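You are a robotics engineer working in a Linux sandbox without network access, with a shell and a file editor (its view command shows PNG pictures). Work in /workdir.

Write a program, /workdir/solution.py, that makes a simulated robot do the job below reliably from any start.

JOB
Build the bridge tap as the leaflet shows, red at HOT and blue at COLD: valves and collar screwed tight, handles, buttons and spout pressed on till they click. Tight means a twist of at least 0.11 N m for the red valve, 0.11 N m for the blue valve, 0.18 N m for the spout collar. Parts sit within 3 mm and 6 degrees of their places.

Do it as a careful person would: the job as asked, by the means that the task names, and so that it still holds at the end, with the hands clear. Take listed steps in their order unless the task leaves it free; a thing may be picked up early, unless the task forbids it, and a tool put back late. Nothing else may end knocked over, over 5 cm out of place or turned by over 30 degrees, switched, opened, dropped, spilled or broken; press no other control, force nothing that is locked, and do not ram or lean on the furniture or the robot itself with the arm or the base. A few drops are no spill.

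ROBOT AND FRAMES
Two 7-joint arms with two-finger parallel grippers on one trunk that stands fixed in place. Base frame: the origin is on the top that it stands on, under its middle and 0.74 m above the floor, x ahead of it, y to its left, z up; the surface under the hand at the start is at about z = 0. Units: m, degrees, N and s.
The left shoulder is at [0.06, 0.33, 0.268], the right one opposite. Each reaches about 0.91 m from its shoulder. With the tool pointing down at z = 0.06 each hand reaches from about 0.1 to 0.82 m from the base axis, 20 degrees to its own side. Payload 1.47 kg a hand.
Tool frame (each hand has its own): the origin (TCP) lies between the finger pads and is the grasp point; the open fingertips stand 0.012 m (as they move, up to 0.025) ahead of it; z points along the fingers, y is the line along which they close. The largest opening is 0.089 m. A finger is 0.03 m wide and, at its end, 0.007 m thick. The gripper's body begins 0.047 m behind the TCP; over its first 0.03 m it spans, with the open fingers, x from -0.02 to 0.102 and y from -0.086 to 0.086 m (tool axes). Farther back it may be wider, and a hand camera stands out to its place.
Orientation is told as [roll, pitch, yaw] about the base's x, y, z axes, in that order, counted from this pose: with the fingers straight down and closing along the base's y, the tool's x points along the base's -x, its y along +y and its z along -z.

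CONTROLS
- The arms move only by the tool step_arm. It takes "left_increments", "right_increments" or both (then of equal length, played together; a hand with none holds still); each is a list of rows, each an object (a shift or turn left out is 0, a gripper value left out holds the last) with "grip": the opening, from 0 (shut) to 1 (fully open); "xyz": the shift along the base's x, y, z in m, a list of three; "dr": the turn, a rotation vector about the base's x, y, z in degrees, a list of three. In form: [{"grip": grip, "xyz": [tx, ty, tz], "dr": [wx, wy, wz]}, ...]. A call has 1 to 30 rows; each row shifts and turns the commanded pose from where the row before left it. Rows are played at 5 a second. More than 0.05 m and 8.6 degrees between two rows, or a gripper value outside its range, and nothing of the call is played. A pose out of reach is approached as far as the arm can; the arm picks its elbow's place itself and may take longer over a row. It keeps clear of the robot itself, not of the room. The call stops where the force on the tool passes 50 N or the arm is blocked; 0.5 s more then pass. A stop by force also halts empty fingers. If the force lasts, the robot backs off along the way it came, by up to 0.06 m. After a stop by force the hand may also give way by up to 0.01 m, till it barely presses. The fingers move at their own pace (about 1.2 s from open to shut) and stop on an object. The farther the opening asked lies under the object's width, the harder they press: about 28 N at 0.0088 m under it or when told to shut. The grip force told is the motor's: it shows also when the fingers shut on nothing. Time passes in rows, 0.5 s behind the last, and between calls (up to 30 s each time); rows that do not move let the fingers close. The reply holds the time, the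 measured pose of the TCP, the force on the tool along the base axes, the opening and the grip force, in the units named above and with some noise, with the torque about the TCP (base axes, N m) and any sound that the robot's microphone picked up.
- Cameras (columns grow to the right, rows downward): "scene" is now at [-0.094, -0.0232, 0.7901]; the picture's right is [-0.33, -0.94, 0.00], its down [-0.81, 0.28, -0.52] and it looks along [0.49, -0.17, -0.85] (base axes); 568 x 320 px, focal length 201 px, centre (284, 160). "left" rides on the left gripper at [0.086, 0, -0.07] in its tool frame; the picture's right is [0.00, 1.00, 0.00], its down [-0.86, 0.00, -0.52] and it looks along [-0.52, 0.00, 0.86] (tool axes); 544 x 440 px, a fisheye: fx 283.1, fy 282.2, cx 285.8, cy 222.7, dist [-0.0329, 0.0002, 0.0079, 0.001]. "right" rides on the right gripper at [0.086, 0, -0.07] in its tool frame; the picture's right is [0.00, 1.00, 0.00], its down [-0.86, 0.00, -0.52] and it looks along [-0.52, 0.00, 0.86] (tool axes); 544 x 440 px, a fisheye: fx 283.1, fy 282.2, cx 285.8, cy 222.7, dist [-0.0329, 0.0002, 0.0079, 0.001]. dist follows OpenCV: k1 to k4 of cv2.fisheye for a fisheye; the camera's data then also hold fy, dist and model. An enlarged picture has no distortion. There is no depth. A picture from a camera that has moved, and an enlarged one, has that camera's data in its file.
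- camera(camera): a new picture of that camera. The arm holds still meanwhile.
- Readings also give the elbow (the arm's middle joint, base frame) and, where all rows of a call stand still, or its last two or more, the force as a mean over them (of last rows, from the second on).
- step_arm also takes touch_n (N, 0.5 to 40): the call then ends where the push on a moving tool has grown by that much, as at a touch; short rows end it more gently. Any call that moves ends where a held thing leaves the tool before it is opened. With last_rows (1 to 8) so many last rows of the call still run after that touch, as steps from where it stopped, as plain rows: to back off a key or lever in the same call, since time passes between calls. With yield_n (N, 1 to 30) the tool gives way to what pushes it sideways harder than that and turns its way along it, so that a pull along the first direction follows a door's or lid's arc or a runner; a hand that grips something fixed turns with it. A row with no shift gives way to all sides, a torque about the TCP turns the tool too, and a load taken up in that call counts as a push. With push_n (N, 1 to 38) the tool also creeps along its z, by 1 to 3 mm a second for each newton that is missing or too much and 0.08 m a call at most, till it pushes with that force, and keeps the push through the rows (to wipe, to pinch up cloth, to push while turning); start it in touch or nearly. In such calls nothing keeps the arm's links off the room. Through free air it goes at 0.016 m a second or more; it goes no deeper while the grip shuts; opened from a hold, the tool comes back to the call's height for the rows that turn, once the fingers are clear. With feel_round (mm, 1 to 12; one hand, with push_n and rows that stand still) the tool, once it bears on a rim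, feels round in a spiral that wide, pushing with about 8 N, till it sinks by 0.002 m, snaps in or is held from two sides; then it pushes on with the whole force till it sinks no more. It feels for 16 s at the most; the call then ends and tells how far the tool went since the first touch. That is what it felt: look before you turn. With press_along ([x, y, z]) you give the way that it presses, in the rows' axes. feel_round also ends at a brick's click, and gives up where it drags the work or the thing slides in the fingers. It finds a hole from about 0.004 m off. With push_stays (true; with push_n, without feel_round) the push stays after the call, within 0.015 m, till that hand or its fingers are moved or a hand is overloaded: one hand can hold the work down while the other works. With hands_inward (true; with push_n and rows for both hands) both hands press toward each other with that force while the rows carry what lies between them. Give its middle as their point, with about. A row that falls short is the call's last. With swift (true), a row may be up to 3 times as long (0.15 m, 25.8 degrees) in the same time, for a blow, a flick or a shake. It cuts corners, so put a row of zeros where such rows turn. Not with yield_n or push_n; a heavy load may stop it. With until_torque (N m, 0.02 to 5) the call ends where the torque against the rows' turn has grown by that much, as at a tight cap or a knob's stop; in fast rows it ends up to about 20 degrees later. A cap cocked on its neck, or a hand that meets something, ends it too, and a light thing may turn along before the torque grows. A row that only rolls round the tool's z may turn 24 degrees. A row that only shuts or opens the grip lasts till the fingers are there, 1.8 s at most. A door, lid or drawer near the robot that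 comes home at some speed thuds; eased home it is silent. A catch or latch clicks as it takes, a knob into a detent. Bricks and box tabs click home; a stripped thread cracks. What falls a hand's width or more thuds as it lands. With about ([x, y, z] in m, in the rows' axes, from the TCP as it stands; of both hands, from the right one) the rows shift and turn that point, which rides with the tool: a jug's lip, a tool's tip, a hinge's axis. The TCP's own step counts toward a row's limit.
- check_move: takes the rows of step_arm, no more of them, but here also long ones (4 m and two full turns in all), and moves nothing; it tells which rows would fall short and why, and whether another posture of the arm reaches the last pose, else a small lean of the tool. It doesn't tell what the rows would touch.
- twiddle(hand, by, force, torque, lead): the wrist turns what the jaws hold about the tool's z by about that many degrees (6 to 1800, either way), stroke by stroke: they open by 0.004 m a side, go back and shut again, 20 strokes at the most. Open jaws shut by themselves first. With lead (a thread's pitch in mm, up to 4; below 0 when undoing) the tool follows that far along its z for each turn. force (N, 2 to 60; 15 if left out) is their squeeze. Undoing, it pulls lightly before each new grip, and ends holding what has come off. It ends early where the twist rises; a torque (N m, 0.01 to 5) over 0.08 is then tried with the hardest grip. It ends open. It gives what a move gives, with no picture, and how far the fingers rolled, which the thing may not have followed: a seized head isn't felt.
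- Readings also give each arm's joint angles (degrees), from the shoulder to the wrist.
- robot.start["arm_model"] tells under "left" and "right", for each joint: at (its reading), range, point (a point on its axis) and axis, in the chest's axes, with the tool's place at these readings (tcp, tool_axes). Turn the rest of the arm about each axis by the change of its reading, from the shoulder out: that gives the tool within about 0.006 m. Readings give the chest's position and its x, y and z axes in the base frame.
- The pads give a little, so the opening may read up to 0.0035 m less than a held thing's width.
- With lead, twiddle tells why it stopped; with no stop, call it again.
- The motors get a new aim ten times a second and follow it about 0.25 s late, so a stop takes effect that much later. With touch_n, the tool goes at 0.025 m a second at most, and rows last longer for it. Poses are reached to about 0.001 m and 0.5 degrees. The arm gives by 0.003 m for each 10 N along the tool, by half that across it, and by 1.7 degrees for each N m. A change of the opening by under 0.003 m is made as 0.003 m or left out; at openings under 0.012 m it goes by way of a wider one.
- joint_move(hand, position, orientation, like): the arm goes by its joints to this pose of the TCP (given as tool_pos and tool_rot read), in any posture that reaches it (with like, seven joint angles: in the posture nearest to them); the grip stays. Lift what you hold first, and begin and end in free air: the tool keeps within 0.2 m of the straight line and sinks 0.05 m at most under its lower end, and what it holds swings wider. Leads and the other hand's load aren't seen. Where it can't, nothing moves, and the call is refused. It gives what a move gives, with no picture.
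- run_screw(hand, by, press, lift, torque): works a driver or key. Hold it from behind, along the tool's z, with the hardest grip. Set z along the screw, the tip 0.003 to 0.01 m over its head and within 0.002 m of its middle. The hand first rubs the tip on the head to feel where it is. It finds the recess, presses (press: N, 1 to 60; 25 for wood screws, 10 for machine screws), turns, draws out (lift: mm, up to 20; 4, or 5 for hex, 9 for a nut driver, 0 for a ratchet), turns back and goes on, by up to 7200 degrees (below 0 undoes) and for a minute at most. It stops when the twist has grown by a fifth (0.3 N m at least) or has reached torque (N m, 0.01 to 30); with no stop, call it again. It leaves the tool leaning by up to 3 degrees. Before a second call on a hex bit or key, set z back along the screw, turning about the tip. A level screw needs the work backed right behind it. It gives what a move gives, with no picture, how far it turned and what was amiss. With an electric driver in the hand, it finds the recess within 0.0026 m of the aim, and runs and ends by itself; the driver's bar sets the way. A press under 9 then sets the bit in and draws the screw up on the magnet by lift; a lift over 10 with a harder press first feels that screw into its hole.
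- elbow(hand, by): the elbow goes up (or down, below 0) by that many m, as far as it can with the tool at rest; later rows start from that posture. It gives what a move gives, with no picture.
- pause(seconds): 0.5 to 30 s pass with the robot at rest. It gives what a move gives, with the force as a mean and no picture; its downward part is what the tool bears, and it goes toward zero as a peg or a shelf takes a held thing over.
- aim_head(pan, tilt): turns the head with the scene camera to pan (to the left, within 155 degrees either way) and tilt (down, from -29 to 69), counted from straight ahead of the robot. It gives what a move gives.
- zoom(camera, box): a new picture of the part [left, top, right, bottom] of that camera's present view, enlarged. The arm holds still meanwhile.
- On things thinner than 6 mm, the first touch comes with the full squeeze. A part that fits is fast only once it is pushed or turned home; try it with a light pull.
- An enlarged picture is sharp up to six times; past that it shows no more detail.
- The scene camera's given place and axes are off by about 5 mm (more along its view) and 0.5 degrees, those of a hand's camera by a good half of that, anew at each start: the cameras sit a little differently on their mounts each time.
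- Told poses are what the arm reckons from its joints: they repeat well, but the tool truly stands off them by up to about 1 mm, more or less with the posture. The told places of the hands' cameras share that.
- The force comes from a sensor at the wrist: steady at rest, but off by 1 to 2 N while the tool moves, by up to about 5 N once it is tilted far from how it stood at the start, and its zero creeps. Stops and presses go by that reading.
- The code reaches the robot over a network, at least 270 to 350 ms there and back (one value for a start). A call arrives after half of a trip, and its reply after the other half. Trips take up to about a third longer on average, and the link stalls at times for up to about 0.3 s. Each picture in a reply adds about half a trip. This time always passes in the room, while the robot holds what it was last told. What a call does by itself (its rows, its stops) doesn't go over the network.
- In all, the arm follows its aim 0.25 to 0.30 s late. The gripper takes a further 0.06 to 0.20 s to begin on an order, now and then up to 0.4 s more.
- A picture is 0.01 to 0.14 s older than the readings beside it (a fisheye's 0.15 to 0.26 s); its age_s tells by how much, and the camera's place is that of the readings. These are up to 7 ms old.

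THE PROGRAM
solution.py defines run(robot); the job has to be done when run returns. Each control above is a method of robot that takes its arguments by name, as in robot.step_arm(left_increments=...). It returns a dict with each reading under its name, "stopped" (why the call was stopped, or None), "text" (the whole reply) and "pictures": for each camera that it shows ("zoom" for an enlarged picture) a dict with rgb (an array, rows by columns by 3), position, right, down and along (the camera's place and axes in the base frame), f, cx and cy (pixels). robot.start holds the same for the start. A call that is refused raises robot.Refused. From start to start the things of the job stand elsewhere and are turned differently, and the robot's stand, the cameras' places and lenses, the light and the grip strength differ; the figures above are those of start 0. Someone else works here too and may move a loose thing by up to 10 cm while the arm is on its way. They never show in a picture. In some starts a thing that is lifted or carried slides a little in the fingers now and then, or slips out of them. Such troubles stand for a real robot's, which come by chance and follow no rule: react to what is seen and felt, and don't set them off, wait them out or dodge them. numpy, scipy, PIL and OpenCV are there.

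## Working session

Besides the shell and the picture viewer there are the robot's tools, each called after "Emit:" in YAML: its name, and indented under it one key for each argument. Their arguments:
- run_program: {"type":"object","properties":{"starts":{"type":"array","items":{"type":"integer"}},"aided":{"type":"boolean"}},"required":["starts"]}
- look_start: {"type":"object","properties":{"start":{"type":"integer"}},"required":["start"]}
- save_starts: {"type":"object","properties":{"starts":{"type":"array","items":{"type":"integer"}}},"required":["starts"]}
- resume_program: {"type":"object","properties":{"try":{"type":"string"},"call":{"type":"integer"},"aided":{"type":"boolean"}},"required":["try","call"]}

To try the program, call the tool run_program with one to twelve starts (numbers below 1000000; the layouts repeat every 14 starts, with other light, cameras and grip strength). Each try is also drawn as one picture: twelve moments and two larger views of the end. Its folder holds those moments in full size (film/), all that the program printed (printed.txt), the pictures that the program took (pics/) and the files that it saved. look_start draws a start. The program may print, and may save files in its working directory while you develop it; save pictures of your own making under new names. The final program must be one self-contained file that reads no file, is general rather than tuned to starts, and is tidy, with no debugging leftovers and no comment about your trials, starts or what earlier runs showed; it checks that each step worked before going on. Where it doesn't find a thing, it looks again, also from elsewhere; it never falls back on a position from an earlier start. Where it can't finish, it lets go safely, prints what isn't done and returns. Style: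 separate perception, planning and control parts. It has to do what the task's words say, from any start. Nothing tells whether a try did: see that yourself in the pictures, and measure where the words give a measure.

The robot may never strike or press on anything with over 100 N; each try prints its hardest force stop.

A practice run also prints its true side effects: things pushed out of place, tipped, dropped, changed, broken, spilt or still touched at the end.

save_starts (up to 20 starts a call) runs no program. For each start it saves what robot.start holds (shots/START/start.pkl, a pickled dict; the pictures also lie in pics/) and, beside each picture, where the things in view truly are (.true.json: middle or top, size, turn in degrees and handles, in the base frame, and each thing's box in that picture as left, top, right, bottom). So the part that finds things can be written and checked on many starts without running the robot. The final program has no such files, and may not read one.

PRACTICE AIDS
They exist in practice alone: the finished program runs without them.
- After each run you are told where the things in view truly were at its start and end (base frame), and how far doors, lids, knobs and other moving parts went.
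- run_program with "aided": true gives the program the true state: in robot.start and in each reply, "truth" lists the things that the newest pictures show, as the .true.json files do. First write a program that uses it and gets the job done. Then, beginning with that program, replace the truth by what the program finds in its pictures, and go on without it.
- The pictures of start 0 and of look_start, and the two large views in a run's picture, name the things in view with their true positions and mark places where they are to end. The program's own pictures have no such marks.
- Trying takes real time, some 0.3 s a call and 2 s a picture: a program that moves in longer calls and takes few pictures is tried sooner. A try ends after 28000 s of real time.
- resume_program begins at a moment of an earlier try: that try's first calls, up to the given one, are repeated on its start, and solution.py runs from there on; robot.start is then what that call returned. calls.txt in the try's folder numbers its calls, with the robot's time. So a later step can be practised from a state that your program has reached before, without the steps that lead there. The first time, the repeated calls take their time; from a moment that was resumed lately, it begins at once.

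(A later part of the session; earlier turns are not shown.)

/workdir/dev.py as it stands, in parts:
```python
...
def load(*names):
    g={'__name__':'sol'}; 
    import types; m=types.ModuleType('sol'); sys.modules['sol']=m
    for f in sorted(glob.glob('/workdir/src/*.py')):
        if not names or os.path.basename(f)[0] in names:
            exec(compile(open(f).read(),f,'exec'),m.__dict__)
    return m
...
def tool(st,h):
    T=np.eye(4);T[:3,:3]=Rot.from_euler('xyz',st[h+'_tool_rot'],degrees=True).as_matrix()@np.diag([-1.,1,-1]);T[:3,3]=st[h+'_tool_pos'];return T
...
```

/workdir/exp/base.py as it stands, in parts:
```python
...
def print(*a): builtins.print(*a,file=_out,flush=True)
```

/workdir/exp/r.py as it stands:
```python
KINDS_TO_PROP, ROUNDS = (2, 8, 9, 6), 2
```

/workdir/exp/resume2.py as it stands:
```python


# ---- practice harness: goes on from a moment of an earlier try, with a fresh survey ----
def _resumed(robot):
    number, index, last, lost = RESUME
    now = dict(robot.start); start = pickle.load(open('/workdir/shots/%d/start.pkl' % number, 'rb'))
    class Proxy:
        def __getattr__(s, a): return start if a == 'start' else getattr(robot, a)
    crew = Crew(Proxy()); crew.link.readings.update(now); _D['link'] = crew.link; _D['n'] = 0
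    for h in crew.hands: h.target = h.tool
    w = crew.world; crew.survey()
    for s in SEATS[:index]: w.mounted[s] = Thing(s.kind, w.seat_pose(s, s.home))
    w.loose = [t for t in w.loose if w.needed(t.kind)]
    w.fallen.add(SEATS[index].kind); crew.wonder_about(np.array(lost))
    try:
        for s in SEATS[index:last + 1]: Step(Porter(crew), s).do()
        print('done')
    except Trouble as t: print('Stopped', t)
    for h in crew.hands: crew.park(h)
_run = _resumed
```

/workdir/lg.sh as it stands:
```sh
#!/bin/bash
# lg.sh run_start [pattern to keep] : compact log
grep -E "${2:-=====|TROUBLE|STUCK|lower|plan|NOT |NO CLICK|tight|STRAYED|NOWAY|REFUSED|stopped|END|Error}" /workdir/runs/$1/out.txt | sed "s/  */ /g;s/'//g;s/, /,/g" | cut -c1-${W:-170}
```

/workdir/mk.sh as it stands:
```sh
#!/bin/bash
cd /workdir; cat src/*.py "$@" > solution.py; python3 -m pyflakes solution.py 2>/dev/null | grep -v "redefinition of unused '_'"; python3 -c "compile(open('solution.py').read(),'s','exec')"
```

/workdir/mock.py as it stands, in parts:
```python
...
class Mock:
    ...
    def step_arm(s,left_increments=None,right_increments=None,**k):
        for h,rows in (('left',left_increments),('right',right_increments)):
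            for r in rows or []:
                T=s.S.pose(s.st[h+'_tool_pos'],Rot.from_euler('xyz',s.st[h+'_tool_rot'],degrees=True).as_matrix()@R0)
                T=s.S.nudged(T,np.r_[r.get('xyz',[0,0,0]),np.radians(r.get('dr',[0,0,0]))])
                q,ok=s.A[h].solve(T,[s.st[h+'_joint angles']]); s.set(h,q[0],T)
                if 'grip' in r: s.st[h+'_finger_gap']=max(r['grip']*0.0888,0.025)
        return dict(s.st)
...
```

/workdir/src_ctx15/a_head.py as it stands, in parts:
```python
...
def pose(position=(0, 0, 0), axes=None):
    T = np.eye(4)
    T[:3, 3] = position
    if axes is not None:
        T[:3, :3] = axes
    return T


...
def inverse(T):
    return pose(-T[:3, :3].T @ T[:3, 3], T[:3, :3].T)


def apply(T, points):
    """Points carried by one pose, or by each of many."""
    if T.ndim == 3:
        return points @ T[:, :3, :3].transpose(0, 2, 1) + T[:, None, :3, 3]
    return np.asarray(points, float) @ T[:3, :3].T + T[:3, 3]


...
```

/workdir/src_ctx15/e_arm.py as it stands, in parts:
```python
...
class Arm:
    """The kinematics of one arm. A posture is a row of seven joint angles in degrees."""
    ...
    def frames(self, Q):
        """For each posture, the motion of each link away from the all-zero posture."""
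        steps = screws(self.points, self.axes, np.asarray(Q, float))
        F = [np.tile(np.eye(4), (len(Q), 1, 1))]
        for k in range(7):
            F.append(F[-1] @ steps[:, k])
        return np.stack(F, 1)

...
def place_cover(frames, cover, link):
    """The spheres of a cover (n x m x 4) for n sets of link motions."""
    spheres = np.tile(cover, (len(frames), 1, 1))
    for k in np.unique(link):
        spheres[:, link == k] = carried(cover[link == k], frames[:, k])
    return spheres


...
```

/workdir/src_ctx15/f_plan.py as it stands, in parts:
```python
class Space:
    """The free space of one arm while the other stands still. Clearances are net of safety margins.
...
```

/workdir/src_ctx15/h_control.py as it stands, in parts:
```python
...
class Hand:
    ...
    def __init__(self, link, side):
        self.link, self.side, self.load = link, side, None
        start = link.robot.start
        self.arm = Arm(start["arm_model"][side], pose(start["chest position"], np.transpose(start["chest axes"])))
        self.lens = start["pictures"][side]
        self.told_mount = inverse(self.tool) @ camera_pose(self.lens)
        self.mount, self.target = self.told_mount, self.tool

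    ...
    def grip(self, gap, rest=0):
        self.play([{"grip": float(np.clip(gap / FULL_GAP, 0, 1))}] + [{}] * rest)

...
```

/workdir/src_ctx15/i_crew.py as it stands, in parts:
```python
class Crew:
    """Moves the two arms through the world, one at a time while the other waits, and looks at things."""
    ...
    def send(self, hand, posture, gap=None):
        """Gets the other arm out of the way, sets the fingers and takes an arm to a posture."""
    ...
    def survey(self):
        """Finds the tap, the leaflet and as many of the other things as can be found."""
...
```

```bash
cd /workdir && cat exp/debug.py | head -120; sed -n 136,376p runs/054_start129/calls.txt | awk '{printf "%s:%s:%s ", $1,$2,substr($4,1,1)} END {print ""}'
```

```text
# ---- development logging (not part of the final program) ----
import pickle, time, builtins, traceback
np.set_printoptions(precision=4, suppress=True, linewidth=220)
_out = open('out.txt', 'w'); _D = dict(views=[], events=[], link=None, zooms=0)
def _log(*a): builtins.print('%6.1f' % (_D['link'].readings['t'] if _D['link'] else 0), *a, file=_out, flush=True)
def _mm(v): return '[' + ' '.join('%.1f' % (1000 * x) for x in np.ravel(v)) + ']'
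def _step(a, b): d = difference(a, b); return _mm(d[:3]) + '[' + ' '.join('%.1f' % x for x in np.degrees(d[3:])) + ']'
def _pack(t): return (t.kind.name, t.place.copy(), t.trust)
def _state(w): return dict(table=(w.table.place, w.table.half), tap=w.tap and _pack(w.tap), leaflet=w.leaflet and _pack(w.leaflet), hot=w.hot, loose=[_pack(t) for t in w.loose], mounted={SEATS.index(s): _pack(t) for s, t in w.mounted.items()}, fallen=[k.name for k in w.fallen])
def _event(kind, **k): _D['events'].append(dict(kind=kind, t=_D['link'].readings['t'], **k))
def _wrap(owner, name):
    def deco(f):
        old = getattr(owner, name) if owner else globals()[name]
        new = lambda *a, **k: f(old, *a, **k)
        setattr(owner, name, new) if owner else globals().__setitem__(name, new)
    return deco
def _hwm():
    except Exception as e: return str(e)
_calls = open('moves.txt', 'w')
@_wrap(Link, 'call')
def _(old, s, name, **k):
    _D['link'] = s; _D['n'] = _D.get('n', 0) + 1
    try: r = old(s, name, **k)
    except Refusal as e: _log('REFUSED', str(e)[:200]); raise
    if name == 'zoom': _D['zooms'] += 1
    elif name == 'camera': pass
    else:
        h = k.get('hand') or ('left' if 'left_increments' in k else 'right'); rows = k.get(h + '_increments')
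        builtins.print(_D['n'], r['t'], name[:4], h[0], (len(rows), {a: np.round(b, 4).tolist() for a, b in rows[0].items()}) if rows else np.round(k.get('like', [])), {a: b for a, b in k.items() if a in ('touch_n', 'until_torque', 'feel_round', 'push_n')} or '', '|', r[h + '_tool_pos'], r[h + '_tool_rot'], 'lag', _step(next(x for x in s.hands if x.side == h).tool, next(x for x in s.hands if x.side == h).target), 'F', r[h + '_contact_force'], 'M', r[h + '_moment'], r[h + '_finger_gap'], r[h + '_grasp_force'], np.round(r[h + '_joint angles']), r.get('heard') or '', (r['stopped'] or '')[:150], file=_calls, flush=True)
        if r.get('heard'): _log('   heard', r['heard'], 'F', r[h + '_contact_force'])
        if r['stopped'] and not any(w in r['stopped'] for w in ('as was asked', 'push on')): _log('   stopped', _D['n'], r['stopped'][:170])
    return r
@_wrap(Hand, 'zoom')
def _(old, s, *a):
    v = old(s, *a); v.id = _D['zooms']
    _D['views'].append(dict(id=v.id, f=v.f, cx=v.centre[0] + .5, cy=v.centre[1] + .5, camera=v.camera, body=v.body, tool=v.screens[0][1], gap=s.gap, hand=s.side, t=s.link.readings['t'])); return v
@_wrap(None, 'stitched')
def _(old, views): v = old(views); v.id = tuple(x.id for x in views); return v
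@_wrap(None, 'true_mount')
def _(old, mount, shots): m, share = old(mount, shots); _log('mount', _step(m, mount), '%.2f' % share); return m, share
@_wrap(World, 'find_fixtures')
def _(old, w, views): old(w, views); _log('fixtures', w.tap and (_mm(w.tap.place[:2, 3]), round(heading(w.tap.place[:3, 0]), 1), w.hot), w.leaflet and _mm(w.leaflet.place[:2, 3]))
@_wrap(World, 'update')
def _(old, w, view):
    _event('update', view=view.id, world=_state(w)); t = time.process_time(); won = old(w, view)
    _log(' view', view.id, '%.1fs' % (time.process_time() - t), ', '.join('%s%s %.2f' % (t.kind.name.replace('index ', '').replace('swan neck ', ''), '' if usual(t) else '(fallen)', t.trust) for t in won), '| missing', [k.name for k in w.missing()] or ''); return won
@_wrap(None, 'in_fingers')
def _(old, view, thing, tool):
    _event('held', view=view.id, thing=_pack(thing)); new, share = old(view, thing, tool)
    _log('  held', view.id, _step(inverse(tool) @ new.place, inverse(tool) @ thing.place), '%.2f' % share); return new, share
@_wrap(World, 'align')
def _(old, w, view, seat, screens=()):
    _event('align', view=view.id, world=_state(w), seat=SEATS.index(seat), screens=[p for _, p in screens]); a = w.seat_pose(seat, 0); rise, share = old(w, view, seat, screens)
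    _log('  align', view.id, _mm((w.seat_pose(seat, 0) - a)[:2, 3]), '->', _mm(w.seat_pose(seat, 0)[:2, 3]), 'yaw %.2f rise %.1f share %.2f' % (heading(w.tap.place[:3, 0]), rise * 1000, share)); return rise, share
@_wrap(World, 'on_seat')
def _(old, w, view, seat, rise):
    _event('on_seat', view=view.id, world=_state(w), seat=SEATS.index(seat), rise=rise); _D['sup'] = []; t = old(w, view, seat, rise)
    _log('  on_seat', view.id, _step(t.place, w.seat_pose(seat, seat.home)) if t else None, ' '.join('%.2f' % s for s in _D['sup'])); return t
@_wrap(World, 'best_on_seat')
def _(old, *a): t, s = old(*a); _D['sup'].append(s); return t, s
@_wrap(World, 'bareness')
def _(old, *a): s = old(*a); _D['sup'].append(s); return s
@_wrap(Step, 'do')
def _(old, f): _D['world'] = f.world; _D['seat'] = f.seat; _log('=====', f.seat.name, 'call', _D['n'], _hwm()); return old(f)
@_wrap(Step, 'choose')
def _(old, f, thing, *a):
    t = time.process_time(); h, tr, d = old(f, thing, *a)
    if h is None: _log(' NO PLAN', _mm(thing.middle), '%.1fs' % (time.process_time() - t))
    else: _log(' plan', _mm(thing.middle), 'tilt %.0f' % angle(thing.place[:3, 2], UP), h.side, 'direct' if d else 'RELAY>%.0f' % angle(tr.goals[0, :3, 2], UP), 'cost %.1f gap %.1f lean %.0f/%.0f' % (tr.cost, tr.gap * 1000, angle((thing.place @ tr.grasp)[:3, 2], -UP), angle(tr.grasp[:3, 2], -UP)), '%.1fs' % (time.process_time() - t))
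    return h, tr, d
@_wrap(Porter, 'found_again')
def _(old, f, h, thing):
    seen = old(f, h, thing); seen or _log(' NOT THERE'); return seen
@_wrap(Porter, 'as_planned')
def _(old, f, h, seen, thing, tr):
    ok = old(f, h, seen, thing, tr); _log(' again' if ok else ' NOT AS PLANNED', _step(seen.place, thing.place)); return ok
@_wrap(Porter, 'pick')
def _(old, f, h, thing, tr): old(f, h, thing, tr); _log(' picked gap', h.gap, h.reading('grasp_force'))
@_wrap(World, 'read_labels')
def _(old, w, views): old(w, views); _log('labels', w.hot)
@_wrap(Hand, 'lower')
def _(old, h, depth, slack):
    z, a, n = h.force, h.held.place[:3, 3], _D['n']; ok = old(h, depth, slack); b = h.held.place[:3, 3]; c = (h.tool @ h.mount)[:3, 3]
    _log(' lower' if ok else ' STUCK', h.side[0], 'steps', _D['n'] - n - 1, 'foot', _mm(b), 'off', _mm((b - _D['world'].seat_pose(_D['seat'], _D['seat'].carried)[:3, 3]) @ spin(UP, heading(b - c))), 'F', np.round((h.force - z) @ spin(UP, heading(b - c)), 1)); return ok
@_wrap(Hand, 'press')
def _(old, h, zero):
    n, a = h.link.clicks, h.tool[:3, 3]; ok = old(h, zero); _log(' pressed' if h.link.clicks > n else ' NO CLICK' if ok else ' NO TOUCH', 'from z', _mm(a[2]), 'by', _mm(h.tool[:3, 3] - a)); return ok
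@_wrap(Hand, 'swing')
def _(old, h, q):
    ok = old(h, q)
    if not ok: _log('STRAYED', h.side, np.round(q), np.round(h.joints))
    return ok
@_wrap(Space, 'route')
def _(old, s, a, b, rng):
    t = time.process_time(); way = old(s, a, b, rng); t = time.process_time() - t
    if way is None or t > 3: _log('NOWAY' if way is None else ' slow route', np.round(a), np.round(b), '%.1fs' % t, s.clearance(np.array([a, b])))
    return way
@_wrap(Step, 'stroke')
def _(old, f, h, stroke):
    went = old(f, h, stroke)
    if f.tight: _log(' tight after %.0f' % f.screwed, 'M', h.reading('moment'), 'F', h.force, h.gap, h.side)
    return went
@_wrap(Porter, 'recover')
def _(old, f):
    import sys; e = sys.exc_info(); _log('TROUBLE', e[1], [x.name for x in traceback.extract_tb(e[2]) if x.name not in ('_', '<lambda>')], 'call', _D['n']); _D['troubles'] = _D.get('troubles', 0) + 1
    if _D['troubles'] > 12: raise SystemError('too many troubles')
    return old(f)
@_wrap(World, 'reconsider')
def _(old, w, views, thing):
    _event('reconsider', view=tuple(v.id for v in views), world=_state(w), thing=_pack(thing)); t = time.process_time(); new = old(w, views, thing)
    _log(' reconsider', [v.id for v in views], thing.kind.name, 'tilt %.0f' % angle(thing.place[:3, 2], UP), '->', new and ('tilt %.0f' % angle(new.place[:3, 2], UP), _mm(new.middle), '%.2f' % new.trust), '%.1fs' % (time.process_time() - t)); return new
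@_wrap(Porter, 'drag')
def _(old, f, thing): _log(' DRAG', _mm(thing.middle)); old(f, thing)
@_wrap(Hand, 'let_go')
def _(old, h, gap):
    t = h.held; low = apply(t.place, t.kind.shape.cloud)[:, 2].min()
    if low < 0.05: _log(' let go', _mm(t.middle), 'tilt %.0f lowest %.1f' % (angle(t.place[:3, 2], UP), low * 1000))
136:272.9:z 137:275.8:j 138:277.2:j 139:279.1:j 140:281.0:j 141:282.9:j 142:284.2:j 143:285.3:s 144:286.7:s 145:287.0:z 146:289.1:s 147:289.5:z 148:291.5:s 149:294.0:s 150:295.4:s 151:296.9:s 152:298.7:s 153:300.4:s 154:301.9:s 155:303.8:s 156:305.2:s 157:305.5:z 158:307.8:s 159:309.7:s 160:311.9:j 161:313.7:j 162:315.5:j 163:318.8:j 164:320.6:s 165:323.2:j 166:325.6:j 167:327.4:s 168:329.1:s 169:329.4:z 170:332.0:j 171:334.5:j 172:336.3:s 173:338.0:s 174:341.2:j 175:343.5:j 176:344.5:s 177:344.8:z 178:349.0:s 179:350.9:j 180:353.4:j 181:355.1:j 182:356.3:s 183:356.6:z 184:357.1:z 185:357.6:z 186:358.1:z 187:365.2:s 188:368.0:j 189:369.9:j 190:371.7:s 191:372.0:z 192:378.0:s 193:379.9:j 194:381.7:j 195:382.8:s 196:383.1:z 197:383.6:z 198:384.0:z 199:384.5:z 200:393.3:s 201:394.8:j 202:396.5:j 203:397.5:s 204:397.8:z 205:413.3:j 206:415.6:j 207:417.9:j 208:419.3:j 209:420.6:j 210:421.6:s 211:423.5:s 212:423.8:z 213:426.7:s 214:430.0:s 215:431.8:s 216:433.7:s 217:436.1:s 218:437.9:s 219:439.4:j 220:440.9:j 221:443.1:j 222:445.5:j 223:447.8:j 224:448.9:s 225:449.2:z 226:457.2:j 227:459.5:j 228:461.8:j 229:463.1:j 230:464.4:j 231:465.4:s 232:467.1:s 233:467.3:z 234:469.9:s 235:473.1:s 236:474.9:s 237:476.8:s 238:479.3:s 239:481.2:s 240:482.8:j 241:484.1:j 242:486.4:j 243:488.7:j 244:491.1:j 245:492.2:s 246:492.5:z 247:507.0:j 248:509.3:j 249:511.6:j 250:513.0:j 251:514.2:j 252:515.2:s 253:516.9:s 254:517.2:z 255:520.0:s 256:523.3:s 257:525.1:s 258:527.0:s 259:529.4:s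 260:531.4:s 261:533.0:j 262:534.3:j 263:536.6:j 264:538.9:j 265:541.2:j 266:542.2:s 267:542.5:z 268:555.6:j 269:557.8:j 270:560.1:j 271:561.5:j 272:562.8:j 273:563.8:s 274:565.4:s 275:565.8:z 276:568.5:s 277:571.8:s 278:573.6:s 279:575.4:s 280:577.9:s 281:579.5:s 282:581.0:j 283:582.4:j 284:584.7:j 285:587.0:j 286:589.3:j 287:590.4:s 288:590.7:z 289:602.4:j 290:604.6:j 291:606.9:j 292:608.3:j 293:609.5:j 294:610.6:s 295:612.0:s 296:612.3:z 297:615.2:s 298:618.4:s 299:620.2:s 300:622.1:s 301:624.7:s 302:626.5:s 303:627.9:j 304:629.4:j 305:631.6:j 306:633.9:j 307:636.1:j 308:637.2:s 309:637.5:z 310:648.8:j 311:650.8:j 312:652.8:j 313:653.9:s 314:655.3:s 315:657.2:j 316:659.0:j 317:660.8:j 318:662.2:j 319:663.4:j 320:664.5:s 321:664.8:z 322:667.8:s 323:670.7:s 324:672.5:s 325:675.2:s 326:677.0:s 327:678.9:s 328:680.9:j 329:682.9:j 330:684.9:j 331:686.0:j 332:687.1:s 333:687.5:z 334:702.6:j 335:704.6:j 336:706.1:j 337:707.2:s 338:708.7:s 339:709.0:z 340:712.8:s 341:715.6:s 342:717.4:s 343:720.1:s 344:721.9:s 345:723.7:s 346:725.1:j 347:726.6:j 348:728.6:j 349:730.4:j 350:731.6:j 351:732.6:s 352:733.0:z 353:744.9:j 354:747.0:j 355:748.0:s 356:750.1:j 357:752.8:j 358:754.8:j 359:756.7:j 360:759.0:j 361:760.2:j 362:761.2:s 363:762.7:s 364:763.0:z 365:765.5:s 366:768.8:s 367:770.6:s 368:772.5:s 369:774.9:s 370:776.4:j 371:777.9:j 372:779.7:j 373:781.6:j 374:784.3:j 375:786.2:j 376:787.2:s 
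```

Emit:
save_starts:
  starts: [129,132]

```text
shots/129: start.pkl, pics/000_scene.true.json, pics/000_right.true.json, pics/000_left.true.json
shots/132: start.pkl, pics/000_scene.true.json, pics/000_right.true.json, pics/000_left.true.json
```

```bash
cd /workdir && ls runs/054_start129/pics | grep zoom.png | tr '\n' ' ' | cut -c1-900; python3 - <<'E'
import cv2,numpy as np
ims=[]
for n in (100,131,136,145,147,157,169,204,212):
    im=cv2.imread(f'runs/054_start129/pics/{n:03d}_zoom.png')
    if im is None: print(n,'none'); continue
    im=cv2.resize(im,(420,420)); cv2.putText(im,str(n),(5,20),0,0.7,(0,255,255),2); ims.append(im)
while len(ims)%3: ims.append(np.zeros_like(ims[0]))
cv2.imwrite('m.png',np.vstack([np.hstack(ims[k:k+3]) for k in range(0,len(ims),3)]))
E
echo "RESUME=(129,0,0,(0.184,-0.281,0.012))" > exp/r.py; ./mk.sh exp/debug.py exp/resume2.py exp/r.py
```

```text
012_zoom.png 015_zoom.png 019_zoom.png 020_zoom.png 021_zoom.png 022_zoom.png 023_zoom.png 037_zoom.png 040_zoom.png 044_zoom.png 045_zoom.png 046_zoom.png 047_zoom.png 048_zoom.png 055_zoom.png 056_zoom.png 057_zoom.png 058_zoom.png 065_zoom.png 066_zoom.png 067_zoom.png 068_zoom.png 073_zoom.png 082_zoom.png 083_zoom.png 084_zoom.png 085_zoom.png 094_zoom.png 095_zoom.png 096_zoom.png 097_zoom.png 103_zoom.png 116_zoom.png 122_zoom.png 132_zoom.png 147_zoom.png 158_zoom.png 164_zoom.png 174_zoom.png 176_zoom.png 187_zoom.png 200_zoom.png 209_zoom.png 216_zoom.png 217_zoom.png 218_zoom.png 219_zoom.png 224_zoom.png 230_zoom.png 231_zoom.png 232_zoom.png 233_zoom.png 238_zoom.png 247_zoom.png 261_zoom.png 270_zoom.png 284_zoom.png 293_zoom.png 307_zoom.png 315_zoom.png 329_zoom.png 338_zoom.png 352_zoom.png 364_zoom.png 377_zoom.png 384_zoom.png 397_zoom.png 410_zoom.png 
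100 none
131 none
136 none
145 none
157 none
169 none
204 none
212 none[ WARN:0@0.016] global loadsave.cpp:275 findDecoder imread_('runs/054_start129/pics/100_zoom.png'): can't open/read file: check file path/integrity
[ WARN:0@0.016] global loadsave.cpp:275 findDecoder imread_('runs/054_start129/pics/131_zoom.png'): can't open/read file: check file path/integrity
[ WARN:0@0.016] global loadsave.cpp:275 findDecoder imread_('runs/054_start129/pics/136_zoom.png'): can't open/read file: check file path/integrity
[ WARN:0@0.016] global loadsave.cpp:275 findDecoder imread_('runs/054_start129/pics/145_zoom.png'): can't open/read file: check file path/integrity
[ WARN:0@0.035] global loadsave.cpp:275 findDecoder imread_('runs/054_start129/pics/157_zoom.png'): can't open/read file: check file path/integrity
[ WARN:0@0.035] global loadsave.cpp:275 findDecoder imread_('runs/054_start129/pics/169_zoom.png'): can't open/read file: check file path/integrity
[ WARN:0@0.035] global loadsave.cpp:275 findDecoder imread_('runs/054_start129/pics/204_zoom.png'): can't open/read file: check file path/integrity
[ WARN:0@0.035] global loadsave.cpp:275 findDecoder imread_('runs/054_start129/pics/212_zoom.png'): can't open/read file: check file path/integrity
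```

View /workdir/m.png

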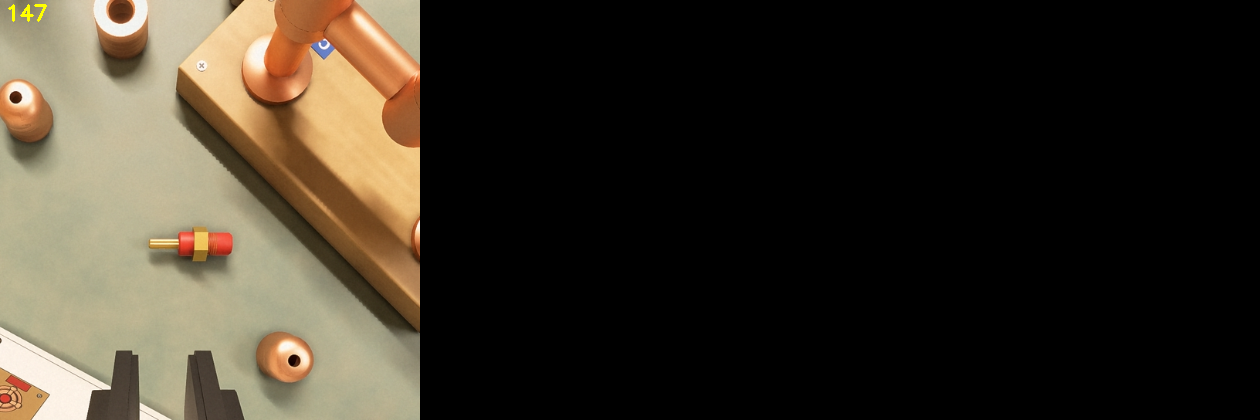

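Emit:
resume_program:
  try: "054_start129"
  call: 204
  aided: true

```text
start 129: the program ran to its end; ended at 1012 s after 280 calls; force stops 0; side effects: none; picture: runs/056_start129/film.png
truly, at the start (base frame, m): valve shroud middle [0.39, -0.142, 0.016], turned -138.0 degrees; valve shroud middle [0.599, -0.341, 0.016], turned 57.0 degrees; nylon bush middle [0.421, -0.445, 0.013], turned -55.0 degrees; red valve middle [0.223, -0.179, 0.012], turned 111.0 degrees; cross handle middle [0.028, -0.208, 0.011], turned 84.0 degrees; red index button middle [0.314, -0.072, 0.008], turned -61.0 degrees; blue valve middle [0.141, -0.056, 0.012], turned 37.0 degrees; cross handle middle [0.171, 0.032, 0.011], turned 55.0 degrees; blue index button middle [0.213, -0.066, 0.008], turned 149.0 degrees; spout collar middle [0.52, -0.412, 0.013], turned -120.0 degrees; swan neck spout middle [0.618, -0.562, 0.092], turned 23.0 degrees; leaflet middle [0.575, -0.031, 0.133], turned -28.0 degrees
truly, at the end (base frame, m): valve shroud middle [0.39, -0.142, 0.016], turned -138.0 degrees; valve shroud middle [0.599, -0.341, 0.016], turned 57.0 degrees; nylon bush middle [0.421, -0.445, 0.013], turned -55.0 degrees; red valve middle [0.184, -0.281, 0.012], turned 30.0 degrees; cross handle middle [0.028, -0.208, 0.011], turned 84.0 degrees; red index button middle [0.314, -0.072, 0.008], turned -61.0 degrees; blue valve middle [0.141, -0.056, 0.012], turned 37.0 degrees; cross handle middle [0.171, 0.032, 0.011], turned 55.0 degrees; blue index button middle [0.213, -0.066, 0.008], turned 149.0 degrees; spout collar middle [0.52, -0.412, 0.013], turned -120.0 degrees; swan neck spout middle [0.618, -0.562, 0.092], turned 23.0 degrees
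Setback with the red valve at HOT: the right hand fell short.
Setback with the red valve at HOT: the right hand fell short.
Setback with the red valve at HOT: the right hand fell short.
Setback with the red valve at HOT: the right hand fell short.
Setback with the red valve at HOT: the right hand fell short.
Setback with the red valve at HOT: the right hand fell short.
Setback with the red valve at HOT: the right hand fell short.
Setback with the red valve at HOT: the left hand fell short.
Setback with the red valve at HOT: the right hand fell short.
Stopped the right hand fell short
```

```bash
cd /workdir && W=170 ./lg.sh 056_start129 | head -40; grep -n "touch_n': 7" runs/056_start129/moves.txt | cut -c1-420 | head -12
python3 - <<'E'
import cv2,numpy as np
ims=[]
for n in (122,132,158,164,174,176,187,200,247):
    im=cv2.imread(f'runs/054_start129/pics/{n:03d}_zoom.png')
    im=cv2.resize(im,(420,420)); cv2.putText(im,str(n),(5,20),0,0.7,(0,255,255),2); ims.append(im)
cv2.imwrite('m.png',np.vstack([np.hstack(ims[k:k+3]) for k in range(0,len(ims),3)]))
E
```

```text
 498.6 ===== red valve at HOT call 57 [399,196]
 512.6 plan [184.2 -280.9 12.0] tilt 90 right RELAY>90 cost 2.8 gap 39.8 lean 30/120 2.1s
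 535.6 TROUBLE the right hand fell short [do,bring,pick,creep] call 72
 554.1 plan [184.9 -281.2 12.0] tilt 91 right RELAY>90 cost 2.7 gap 39.8 lean 29/120 9.9s
 585.4 TROUBLE the right hand fell short [do,bring,pick,creep] call 93
 604.1 plan [184.8 -281.0 12.1] tilt 90 right RELAY>90 cost 2.7 gap 39.8 lean 30/120 9.3s
 634.8 TROUBLE the right hand fell short [do,bring,pick,creep] call 114
 653.3 plan [184.9 -281.2 12.0] tilt 90 right RELAY>90 cost 2.7 gap 39.8 lean 30/120 9.1s
 684.2 TROUBLE the right hand fell short [do,bring,pick,creep] call 135
 702.3 plan [183.1 -282.5 11.9] tilt 92 left RELAY>90 cost 5.0 gap 29.8 lean 48/45 9.5s
 735.7 NOT AS PLANNED [1.6 0.1 -0.6][1.1 0.6 -0.6]
 735.7 plan [185.0 -282.2 12.1] tilt 91 right RELAY>90 cost 2.9 gap 39.8 lean 29/120 7.9s
 776.2 TROUBLE the right hand fell short [do,bring,pick,creep] call 175
 795.0 plan [184.7 -281.1 12.0] tilt 90 right RELAY>90 cost 2.7 gap 39.8 lean 30/120 8.8s
 825.8 TROUBLE the right hand fell short [do,bring,pick,creep] call 196
 844.9 plan [184.5 -280.8 12.1] tilt 90 right RELAY>90 cost 2.8 gap 39.8 lean 30/120 7.7s
 874.6 TROUBLE the right hand fell short [do,bring,pick,creep] call 217
 893.7 plan [184.4 -280.7 12.0] tilt 90 left RELAY>90 cost 5.5 gap 29.8 lean 46/45 9.0s
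 924.0 NOT AS PLANNED [0.3 -1.5 -0.2][0.6 0.3 -0.4]
 924.0 plan [184.9 -282.1 12.2] tilt 89 left RELAY>90 cost 4.7 gap 24.8 lean 45/45 8.1s
 944.2 TROUBLE the left hand fell short [do,bring,pick,creep] call 246
 961.2 plan [184.0 -282.2 12.2] tilt 90 right RELAY>90 cost 2.9 gap 39.8 lean 30/120 5.5s
 993.0 TROUBLE the right hand fell short [do,bring,pick,creep] call 270
1012.2 END troubles 9 MB [399,196] cpu 179
48:72 535.6 step r (14, {'xyz': [-0.0006, 0.001, -0.0046], 'dr': [-0.0, -0.0, 0.0]}) {'touch_n': 7} | [0.1934, -0.296, 0.0489] [-0.2, 29.3, -60.1] lag [2.4 -4.2 15.9][0.2 0.1 0.1] F [0.0, 1.6, -0.4] M [-0.21, 0.01, 0.05] 0.04 0.0 [  -2.   13.  -27.  155. -149.  -43.    3.]  
67:93 585.4 step r (14, {'xyz': [-0.0006, 0.001, -0.0046], 'dr': [-0.0, -0.0, -0.0]}) {'touch_n': 7} | [0.1933, -0.2956, 0.0482] [-0.2, 29.4, -60.1] lag [2.2 -3.7 15.2][0.0 -0.0 0.2] F [-0.2, 1.0, -0.2] M [-0.14, -0.03, 0.01] 0.04 0.1 [  -8.   13.  -20.  155. -151.  -42.    5.]  
86:114 634.8 step r (14, {'xyz': [-0.0006, 0.001, -0.0046], 'dr': [-0.0, 0.0, -0.0]}) {'touch_n': 7} | [0.1928, -0.2959, 0.0486] [0.0, 29.4, -60.0] lag [2.0 -3.7 15.6][0.1 0.0 0.2] F [0.1, 1.2, -0.1] M [-0.17, 0.02, 0.03] 0.04 0.1 [  -7.   13.  -22.  155. -151.  -43.    4.]  
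105:135 684.2 step r (14, {'xyz': [-0.0006, 0.001, -0.0046], 'dr': [0.0, 0.0, 0.0]}) {'touch_n': 7} | [0.193, -0.2957, 0.0487] [0.1, 29.7, -60.4] lag [1.9 -3.7 15.7][0.3 0.1 -0.3] F [0.1, 1.0, -0.1] M [-0.15, 0.0, 0.03] 0.04 0.1 [  -7.   13.  -21.  155. -150.  -43.    4.]  
142:175 776.2 step r (14, {'xyz': [-0.0006, 0.001, -0.0046], 'dr': [0.0, -0.0, -0.0]}) {'touch_n': 7} | [0.1931, -0.2967, 0.0488] [0.0, 29.4, -60.0] lag [2.1 -4.9 15.8][0.2 -0.0 0.1] F [0.4, 1.3, -0.1] M [-0.2, 0.04, 0.07] 0.04 0.2 [  -8.   13.  -20.  155. -151.  -43.    4.]  
161:196 825.8 step r (14, {'xyz': [-0.0006, 0.001, -0.0046], 'dr': [0.0, -0.0, -0.0]}) {'touch_n': 7} | [0.1925, -0.2961, 0.0494] [0.4, 29.4, -59.9] lag [1.6 -4.1 16.4][0.2 -0.1 0.1] F [0.1, 0.7, 0.1] M [-0.15, 0.01, 0.04] 0.04 0.1 [  -7.   13.  -22.  156. -150.  -43.    4.]  
180:217 874.6 step r (14, {'xyz': [-0.0006, 0.001, -0.0046], 'dr': [-0.0, 0.0, -0.0]}) {'touch_n': 7} | [0.193, -0.2959, 0.0481] [-0.4, 29.4, -60.5] lag [1.9 -4.2 15.1][0.2 0.1 -0.1] F [0.5, 1.0, 0.3] M [-0.21, 0.06, 0.08] 0.04 0.0 [  -2.   14.  -27.  155. -149.  -43.    3.]  
206:246 944.2 step l (14, {'xyz': [0.0007, -0.0017, -0.0043], 'dr': [-0.0, -0.0, -0.0]}) {'touch_n': 7} | [0.1934, -0.2893, 0.0625] [8.7, 44.7, 125.6] lag [-4.4 10.7 28.4][-0.0 0.1 -0.0] F [-0.3, 0.1, -0.3] M [0.01, -0.04, 0.02] 0.0244 0.0 [100.  38. -20. 123.  10. -22.  20.]  
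228:270 993.0 step r (14, {'xyz': [-0.0006, 0.001, -0.0046], 'dr': [0.0, 0.0, -0.0]}) {'touch_n': 7} | [0.1931, -0.2954, 0.0474] [-0.5, 29.1, -60.4] lag [1.8 -3.7 14.4][0.1 -0.1 -0.1] F [0.4, 1.3, 0.1] M [-0.22, 0.05, 0.08] 0.04 0.1 [  -8.   13.  -20.  155. -151.  -42.    6.]  
```

View /workdir/m.png

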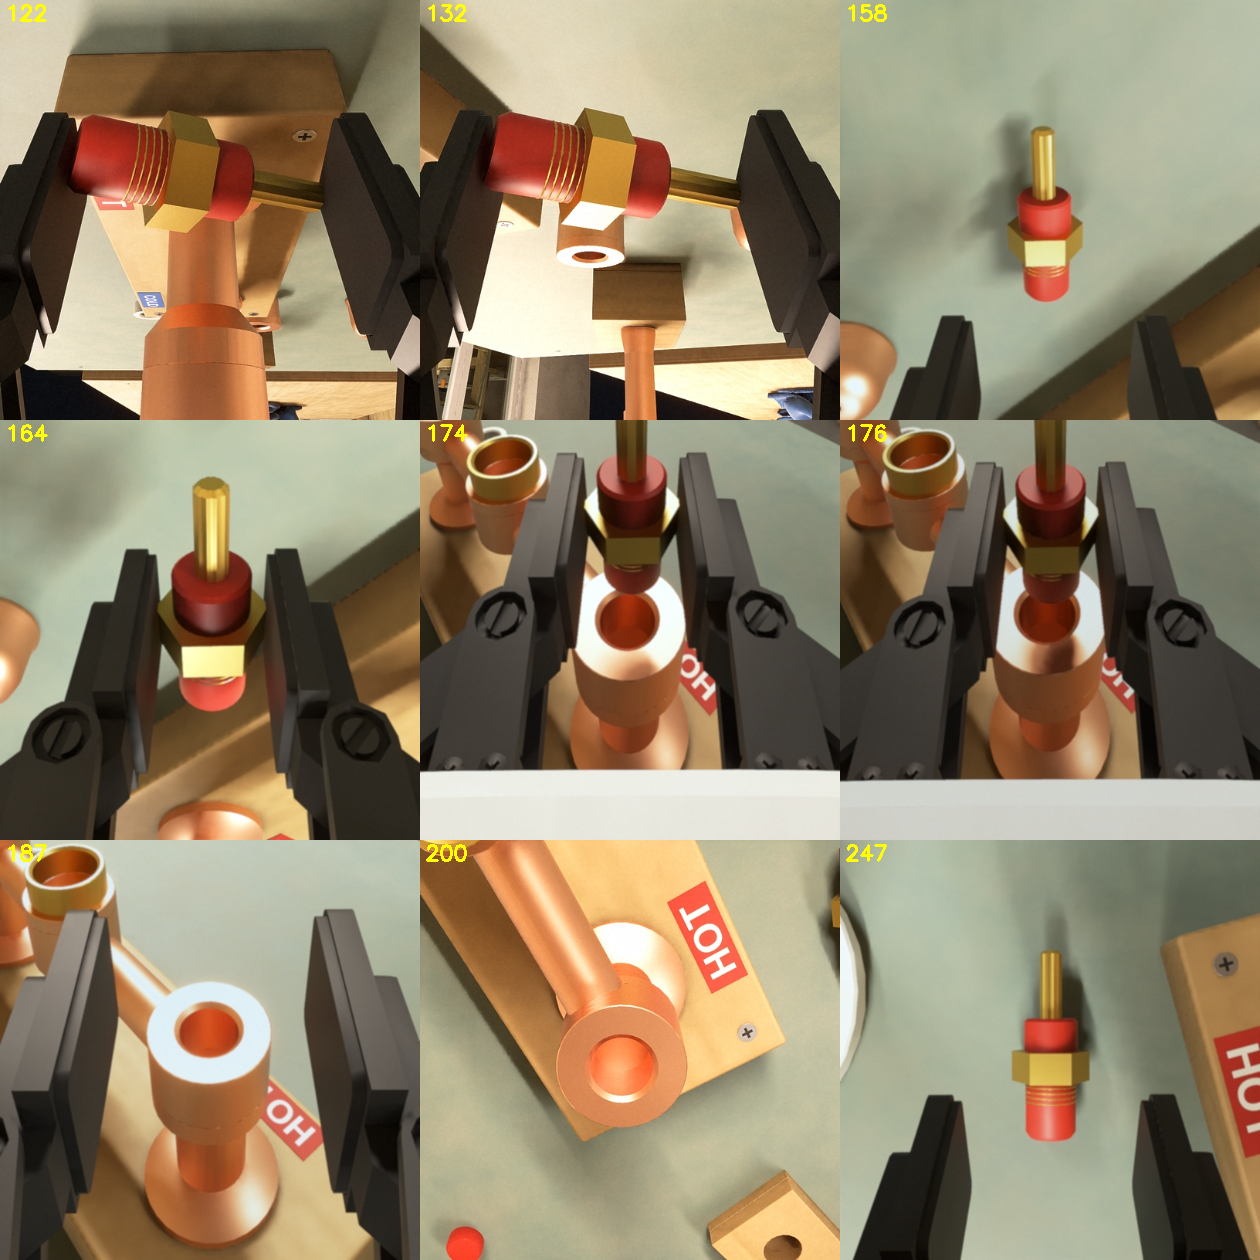

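```bash
cd /workdir && export OMP_NUM_THREADS=1 OPENBLAS_NUM_THREADS=1 && cat dev.py | head -30; sed -n 44,50p runs/056_start129/moves.txt | cut -c1-330; sed -n 196,207p runs/056_start129/moves.txt | cut -c1-330; cat > t74.py <<'E'
from dev import *
import pickle
S=load()
st=pickle.load(open('shots/129/start.pkl','rb'))
arms={s:S.Arm(st['arm_model'][s],S.pose(st['chest position'],np.transpose(st['chest axes']))) for s in ('left','right')}
def report(side,q,gap,otherq=None):
    a=arms[side]; sp=S.Space(a,np.zeros((1,4))+9,[],gap)
    sph=S.place_cover(a.frames(np.array([q],float)),sp.cover,sp.link)[0]
    if otherq is not None:
        o=arms['right' if side=='left' else 'left']; osp=S.place_cover(o.frames(np.array([otherq],float)),o.cover,o.link)[0]; ol=o.link
    else: osp,ol=sph,sp.link
    for outer in (7,6,5,4):
        for inner in range(0,outer-2 if otherq is None else 7):
            A=sph[sp.link==outer];B=osp[ol==inner]
            d=np.linalg.norm(A[:,None,:3]-B[None,:,:3],axis=2)-A[:,None,3]-B[None,:,3]
            i,j=np.unravel_index(d.argmin(),d.shape)
            if d.min()<0.06:
                T=a.tool(np.array([q],float))[0]
                print(side,outer,inner,'%.1f'%(d.min()*1000),'tool',np.round(S.apply(S.inverse(T),A[i,:3])*1000),round(A[i,3]*1000),'other',np.round(B[j]*1000))
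report('right',[-2,13,-27,155,-149,-43,3],0.04)
report('right',[-8,13,-20,155,-151,-42,5],0.04)
report('left',[100,38,-20,123,10,-22,20],0.0244,[-60,-38,0,122,0,94,0])
print(np.array(st['arm_model']['right']['range']).T)
E
python3 t74.py
```

```text
import glob,pickle,numpy as np,cv2,sys,os
def load(*names):
    g={'__name__':'sol'}; 
    import types; m=types.ModuleType('sol'); sys.modules['sol']=m
    for f in sorted(glob.glob('/workdir/src/*.py')):
        if not names or os.path.basename(f)[0] in names:
            exec(compile(open(f).read(),f,'exec'),m.__dict__)
    return m
def told(p):
    T=np.eye(4);R=np.column_stack([p['right'],p['down'],p['along']]);u,_,v=np.linalg.svd(R);T[:3,:3]=u@v;T[:3,3]=p['position'];return T
from scipy.spatial.transform import Rotation as Rot
def tool(st,h):
    T=np.eye(4);T[:3,:3]=Rot.from_euler('xyz',st[h+'_tool_rot'],degrees=True).as_matrix()@np.diag([-1.,1,-1]);T[:3,3]=st[h+'_tool_pos'];return T
def draw(S,view,items,screens=(),gamma=1,scale=1,col=(0,255,0),im=None):
    if im is None:
        im=(255*np.clip(view.rgb[...,::-1]/255.,0,1)**gamma).astype(np.uint8).copy()
        if scale!=1: im=cv2.resize(im,None,fx=scale,fy=scale,interpolation=cv2.INTER_CUBIC)
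    for it in items:
        px=it if isinstance(it,np.ndarray) else S.Trace(view,it[0],it[1],screens,most=1500).pixels(it[1])
        for u in px: cv2.circle(im,tuple((((u+0.5)*scale-0.5)*16).astype(int)),8,col,-1,cv2.LINE_AA,4)
    return im
67 526.6 join r [  -2.    5.  -26.  152. -158.  -52.   14.]  | [0.1989, -0.3068, 0.096] [-0.1, 30.1, -60.0] lag [-0.4 0.2 -54.0][0.1 -0.0 0.1] F [-0.3, 1.0, -0.5] M [-0.12, -0.01, 0.0] 0.0161 0.0 [   0.    5.  -28.  152. -158.  -52.   13.]  
68 527.6 step r (1, {})  | [0.199, -0.3068, 0.0964] [0.0, 30.0, -60.0] lag [-0.3 0.2 -0.2][0.0 -0.1 0.1] F [-0.4, 1.0, -0.3] M [-0.13, -0.03, 0.0] 0.0161 0.0 [   0.    5.  -28.  152. -158.  -52.   13.]  
69 529.1 step r (1, {'grip': 0.4482})  | [0.199, -0.3068, 0.0964] [0.0, 30.0, -60.0] lag [-0.3 0.2 -0.2][0.0 -0.1 0.1] F [-0.3, 1.1, -0.2] M [-0.17, -0.03, 0.01] 0.04 0.0 [   0.    5.  -28.  152. -158.  -52.   13.]  
71 532.4 step r (1, {'xyz': [0.0, 0.0008, 0.0003], 'dr': [-0.8055, -0.4596, 0.0202]})  | [0.1991, -0.3064, 0.0966] [-0.2, 29.3, -60.2] lag [-0.3 -0.2 -0.3][0.2 0.1 -0.0] F [-0.2, 1.1, -0.3] M [-0.15, -0.01, 0.01] 0.04 0.0 [   1.    4.  -28.  153. -158.  -52.   15.]  
72 535.6 step r (14, {'xyz': [-0.0006, 0.001, -0.0046], 'dr': [-0.0, -0.0, 0.0]}) {'touch_n': 7} | [0.1934, -0.296, 0.0489] [-0.2, 29.3, -60.1] lag [2.4 -4.2 15.9][0.2 0.1 0.1] F [0.0, 1.6, -0.4] M [-0.21, 0.01, 0.05] 0.04 0.0 [  -2.   13.  -27.  155. -149.  -43.    3.]  
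73 537.5 step l (5, {})  | [0.3341, 0.2822, 0.4002] [0.1, 1.8, 170.1] lag [0.2 0.3 0.0][-0.1 0.2 0.1] F [-0.1, -0.1, 0.1] M [0.02, 0.01, 0.0] 0.0156 0.0 [ 10. -38.   0. 122.   0.  94.  -0.]  
74 539.4 step r (5, {})  | [0.1934, -0.296, 0.0489] [-0.2, 29.3, -60.1] lag [2.4 -4.2 15.9][0.2 0.1 0.1] F [0.0, 1.5, -0.3] M [-0.19, 0.01, 0.04] 0.04 0.0 [  -2.   13.  -27.  155. -149.  -43.    3.]  
234 917.0 join l [ 67. -16. -18. 134.  17.  38.  -2.]  | [0.3524, -0.0529, 0.277] [20.7, 20.4, 144.9] lag [-36.2 -162.5 -65.8][-10.7 -3.0 -10.5] F [-0.2, 0.2, -0.3] M [0.01, -0.01, -0.01] 0.0297 0.0 [ 64. -16. -16. 134.  19.  39.  -3.]  
235 918.6 join l [ 95.  -5. -27. 140.  26.  10.  -3.]  | [0.2648, -0.1546, 0.2106] [21.2, 29.6, 139.2] lag [-87.5 -101.9 -66.8][-5.9 -6.8 -5.9] F [-0.6, 0.1, -0.5] M [-0.01, -0.07, 0.01] 0.0297 0.0 [ 92.  -5. -24. 140.  27.  10.  -3.]  
236 920.2 join l [124.   6. -36. 145.  35. -18.  -4.]  | [0.1707, -0.1898, 0.1754] [14.2, 44.3, 129.9] lag [-94.6 -35.3 -35.7][-6.4 -14.4 -5.0] F [-0.4, 0.2, 0.0] M [0.0, -0.04, 0.03] 0.0297 0.1 [120.   6. -32. 145.  37. -18.  -6.]  
237 921.7 join l [107.  20. -24. 138.  11. -21.  19.]  | [0.175, -0.2344, 0.1293] [13.9, 44.2, 129.5] lag [4.8 -44.6 -45.6][0.0 -0.1 -0.1] F [-0.3, 0.3, -0.6] M [-0.03, -0.02, 0.01] 0.0297 0.0 [106.  20. -23. 138.  12. -21.  18.]  
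238 923.0 join l [ 98.  29. -18. 130.   6. -23.  23.]  | [0.1863, -0.2688, 0.0953] [13.9, 44.2, 129.4] lag [11.8 -34.5 -34.5][0.0 -0.1 -0.2] F [-0.3, 0.3, -0.2] M [0.0, -0.02, 0.01] 0.0297 0.0 [ 98.  29. -17. 130.   8. -23.  22.]  
239 924.0 step l (1, {})  | [0.1868, -0.2679, 0.0954] [14.0, 44.2, 129.4] lag [0.1 0.2 0.5][-0.0 -0.1 -0.2] F [-0.3, 0.2, -0.2] M [0.01, -0.03, 0.02] 0.0297 0.0 [ 98.  29. -17. 130.   7. -23.  22.]  
241 935.7 step l (1, {'grip': 0.2793})  | [0.1868, -0.2679, 0.0954] [14.0, 44.2, 129.4] lag [0.1 0.2 0.5][-0.0 -0.1 -0.2] F [-0.4, 0.3, -0.4] M [-0.01, -0.04, 0.02] 0.0244 0.0 [ 98.  29. -17. 130.   7. -23.  22.]  
242 937.0 join l [105.  31. -25. 127.   8. -19.  22.]  | [0.1876, -0.2764, 0.0946] [8.7, 43.8, 125.3] lag [0.9 -8.3 -0.3][2.6 -2.9 -0.7] F [-0.2, 0.4, -0.3] M [-0.02, -0.01, 0.0] 0.0244 0.1 [103.  31. -22. 127.  11. -19.  18.]  
243 938.0 step l (1, {})  | [0.1875, -0.2764, 0.0948] [8.7, 43.9, 125.3] lag [-0.2 0.5 -0.2][-0.0 0.2 -0.2] F [-0.2, 0.1, -0.3] M [0.0, -0.02, 0.01] 0.0244 0.0 [104.  31. -22. 128.  11. -19.  18.]  
245 941.6 step l (1, {'xyz': [-0.0, 0.0004, -0.0], 'dr': [-0.6523, -0.367, 0.1476]})  | [0.1883, -0.2765, 0.0951] [8.7, 44.8, 125.7] lag [0.6 0.1 0.1][-0.1 0.1 0.1] F [0.1, 0.2, -0.3] M [0.0, 0.0, -0.03] 0.0244 0.1 [105.  31. -23. 128.  12. -20.  18.]  
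246 944.2 step l (14, {'xyz': [0.0007, -0.0017, -0.0043], 'dr': [-0.0, -0.0, -0.0]}) {'touch_n': 7} | [0.1934, -0.2893, 0.0625] [8.7, 44.7, 125.6] lag [-4.4 10.7 28.4][-0.0 0.1 -0.0] F [-0.3, 0.1, -0.3] M [0.01, -0.04, 0.02] 0.0244 0.0 [100.  38. -20. 123.  10. -22.  20.]  
247 946.1 step l (5, {})  | [0.1934, -0.2893, 0.0625] [8.7, 44.7, 125.6] lag [-4.4 10.7 28.4][-0.0 0.1 -0.0] F [-0.4, 0.2, -0.3] M [0.0, -0.05, 0.02] 0.0244 0.1 [100.  38. -20. 123.  10. -22.  20.]  
right 7 0 36.2 tool [  0. -60. -55.] 14 other [  60. -330.   88.   52.]
right 7 1 59.3 tool [  0. -60. -55.] 14 other [  60. -330.  168.   51.]
right 7 0 32.7 tool [  0. -60. -55.] 14 other [  60. -330.   88.   52.]
right 7 1 57.7 tool [  0. -60. -55.] 14 other [  60. -330.  168.   51.]
left 7 0 25.7 tool [  0.  54. -52.] 14 other [  60. -330.   88.   52.]
left 7 1 47.0 tool [  0.  54. -52.] 14 other [  60. -330.  168.   51.]
left 7 2 49.7 tool [ 89.  -0. -79.] 23 other [ 124. -296.  264.   51.]
left 6 2 54.1 tool [   0.    0. -165.] 41 other [ 124. -296.  264.   51.]
[[-175. -116. -175.   -3. -175.  -95. -175.]
 [ 175.  118.  175.  181.  175.  178.  175.]]
```

```bash
cd /workdir && cat > exp/probe1.py <<'E'


def run(robot):
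    crew = Crew(robot); crew.survey(); h = next(h for h in crew.hands if h.side == 'right')
    crew.send(h, np.array([0, 5, -28, 152, -158, -52, 13.]), 0.04)
    for gap in (0.04, 0.0, 0.07):
        h.grip(gap)
        r = robot.check_move(right_increments=[{'xyz': [-0.0006, 0.001, -0.0046]}] * 16)
        print(gap, {k: v for k, v in r.items() if k not in ('pictures',) and not k.startswith(('left_', 'right_', 'chest'))})
    h.grip(0.04)
    r = robot.step_arm(right_increments=[{'xyz': [-0.0006, 0.001, -0.0046]}] * 14)
    print(r['text'][:900])
    r = robot.check_move(right_increments=[{'xyz': [-0.0006, 0.001, -0.0046]}] * 3); print(r['text'])
    robot.step_arm(right_increments=[{'xyz': [0, 0, 0.02]}] * 4)
E
./mk.sh exp/probe1.py
```

```text
(no output)
```

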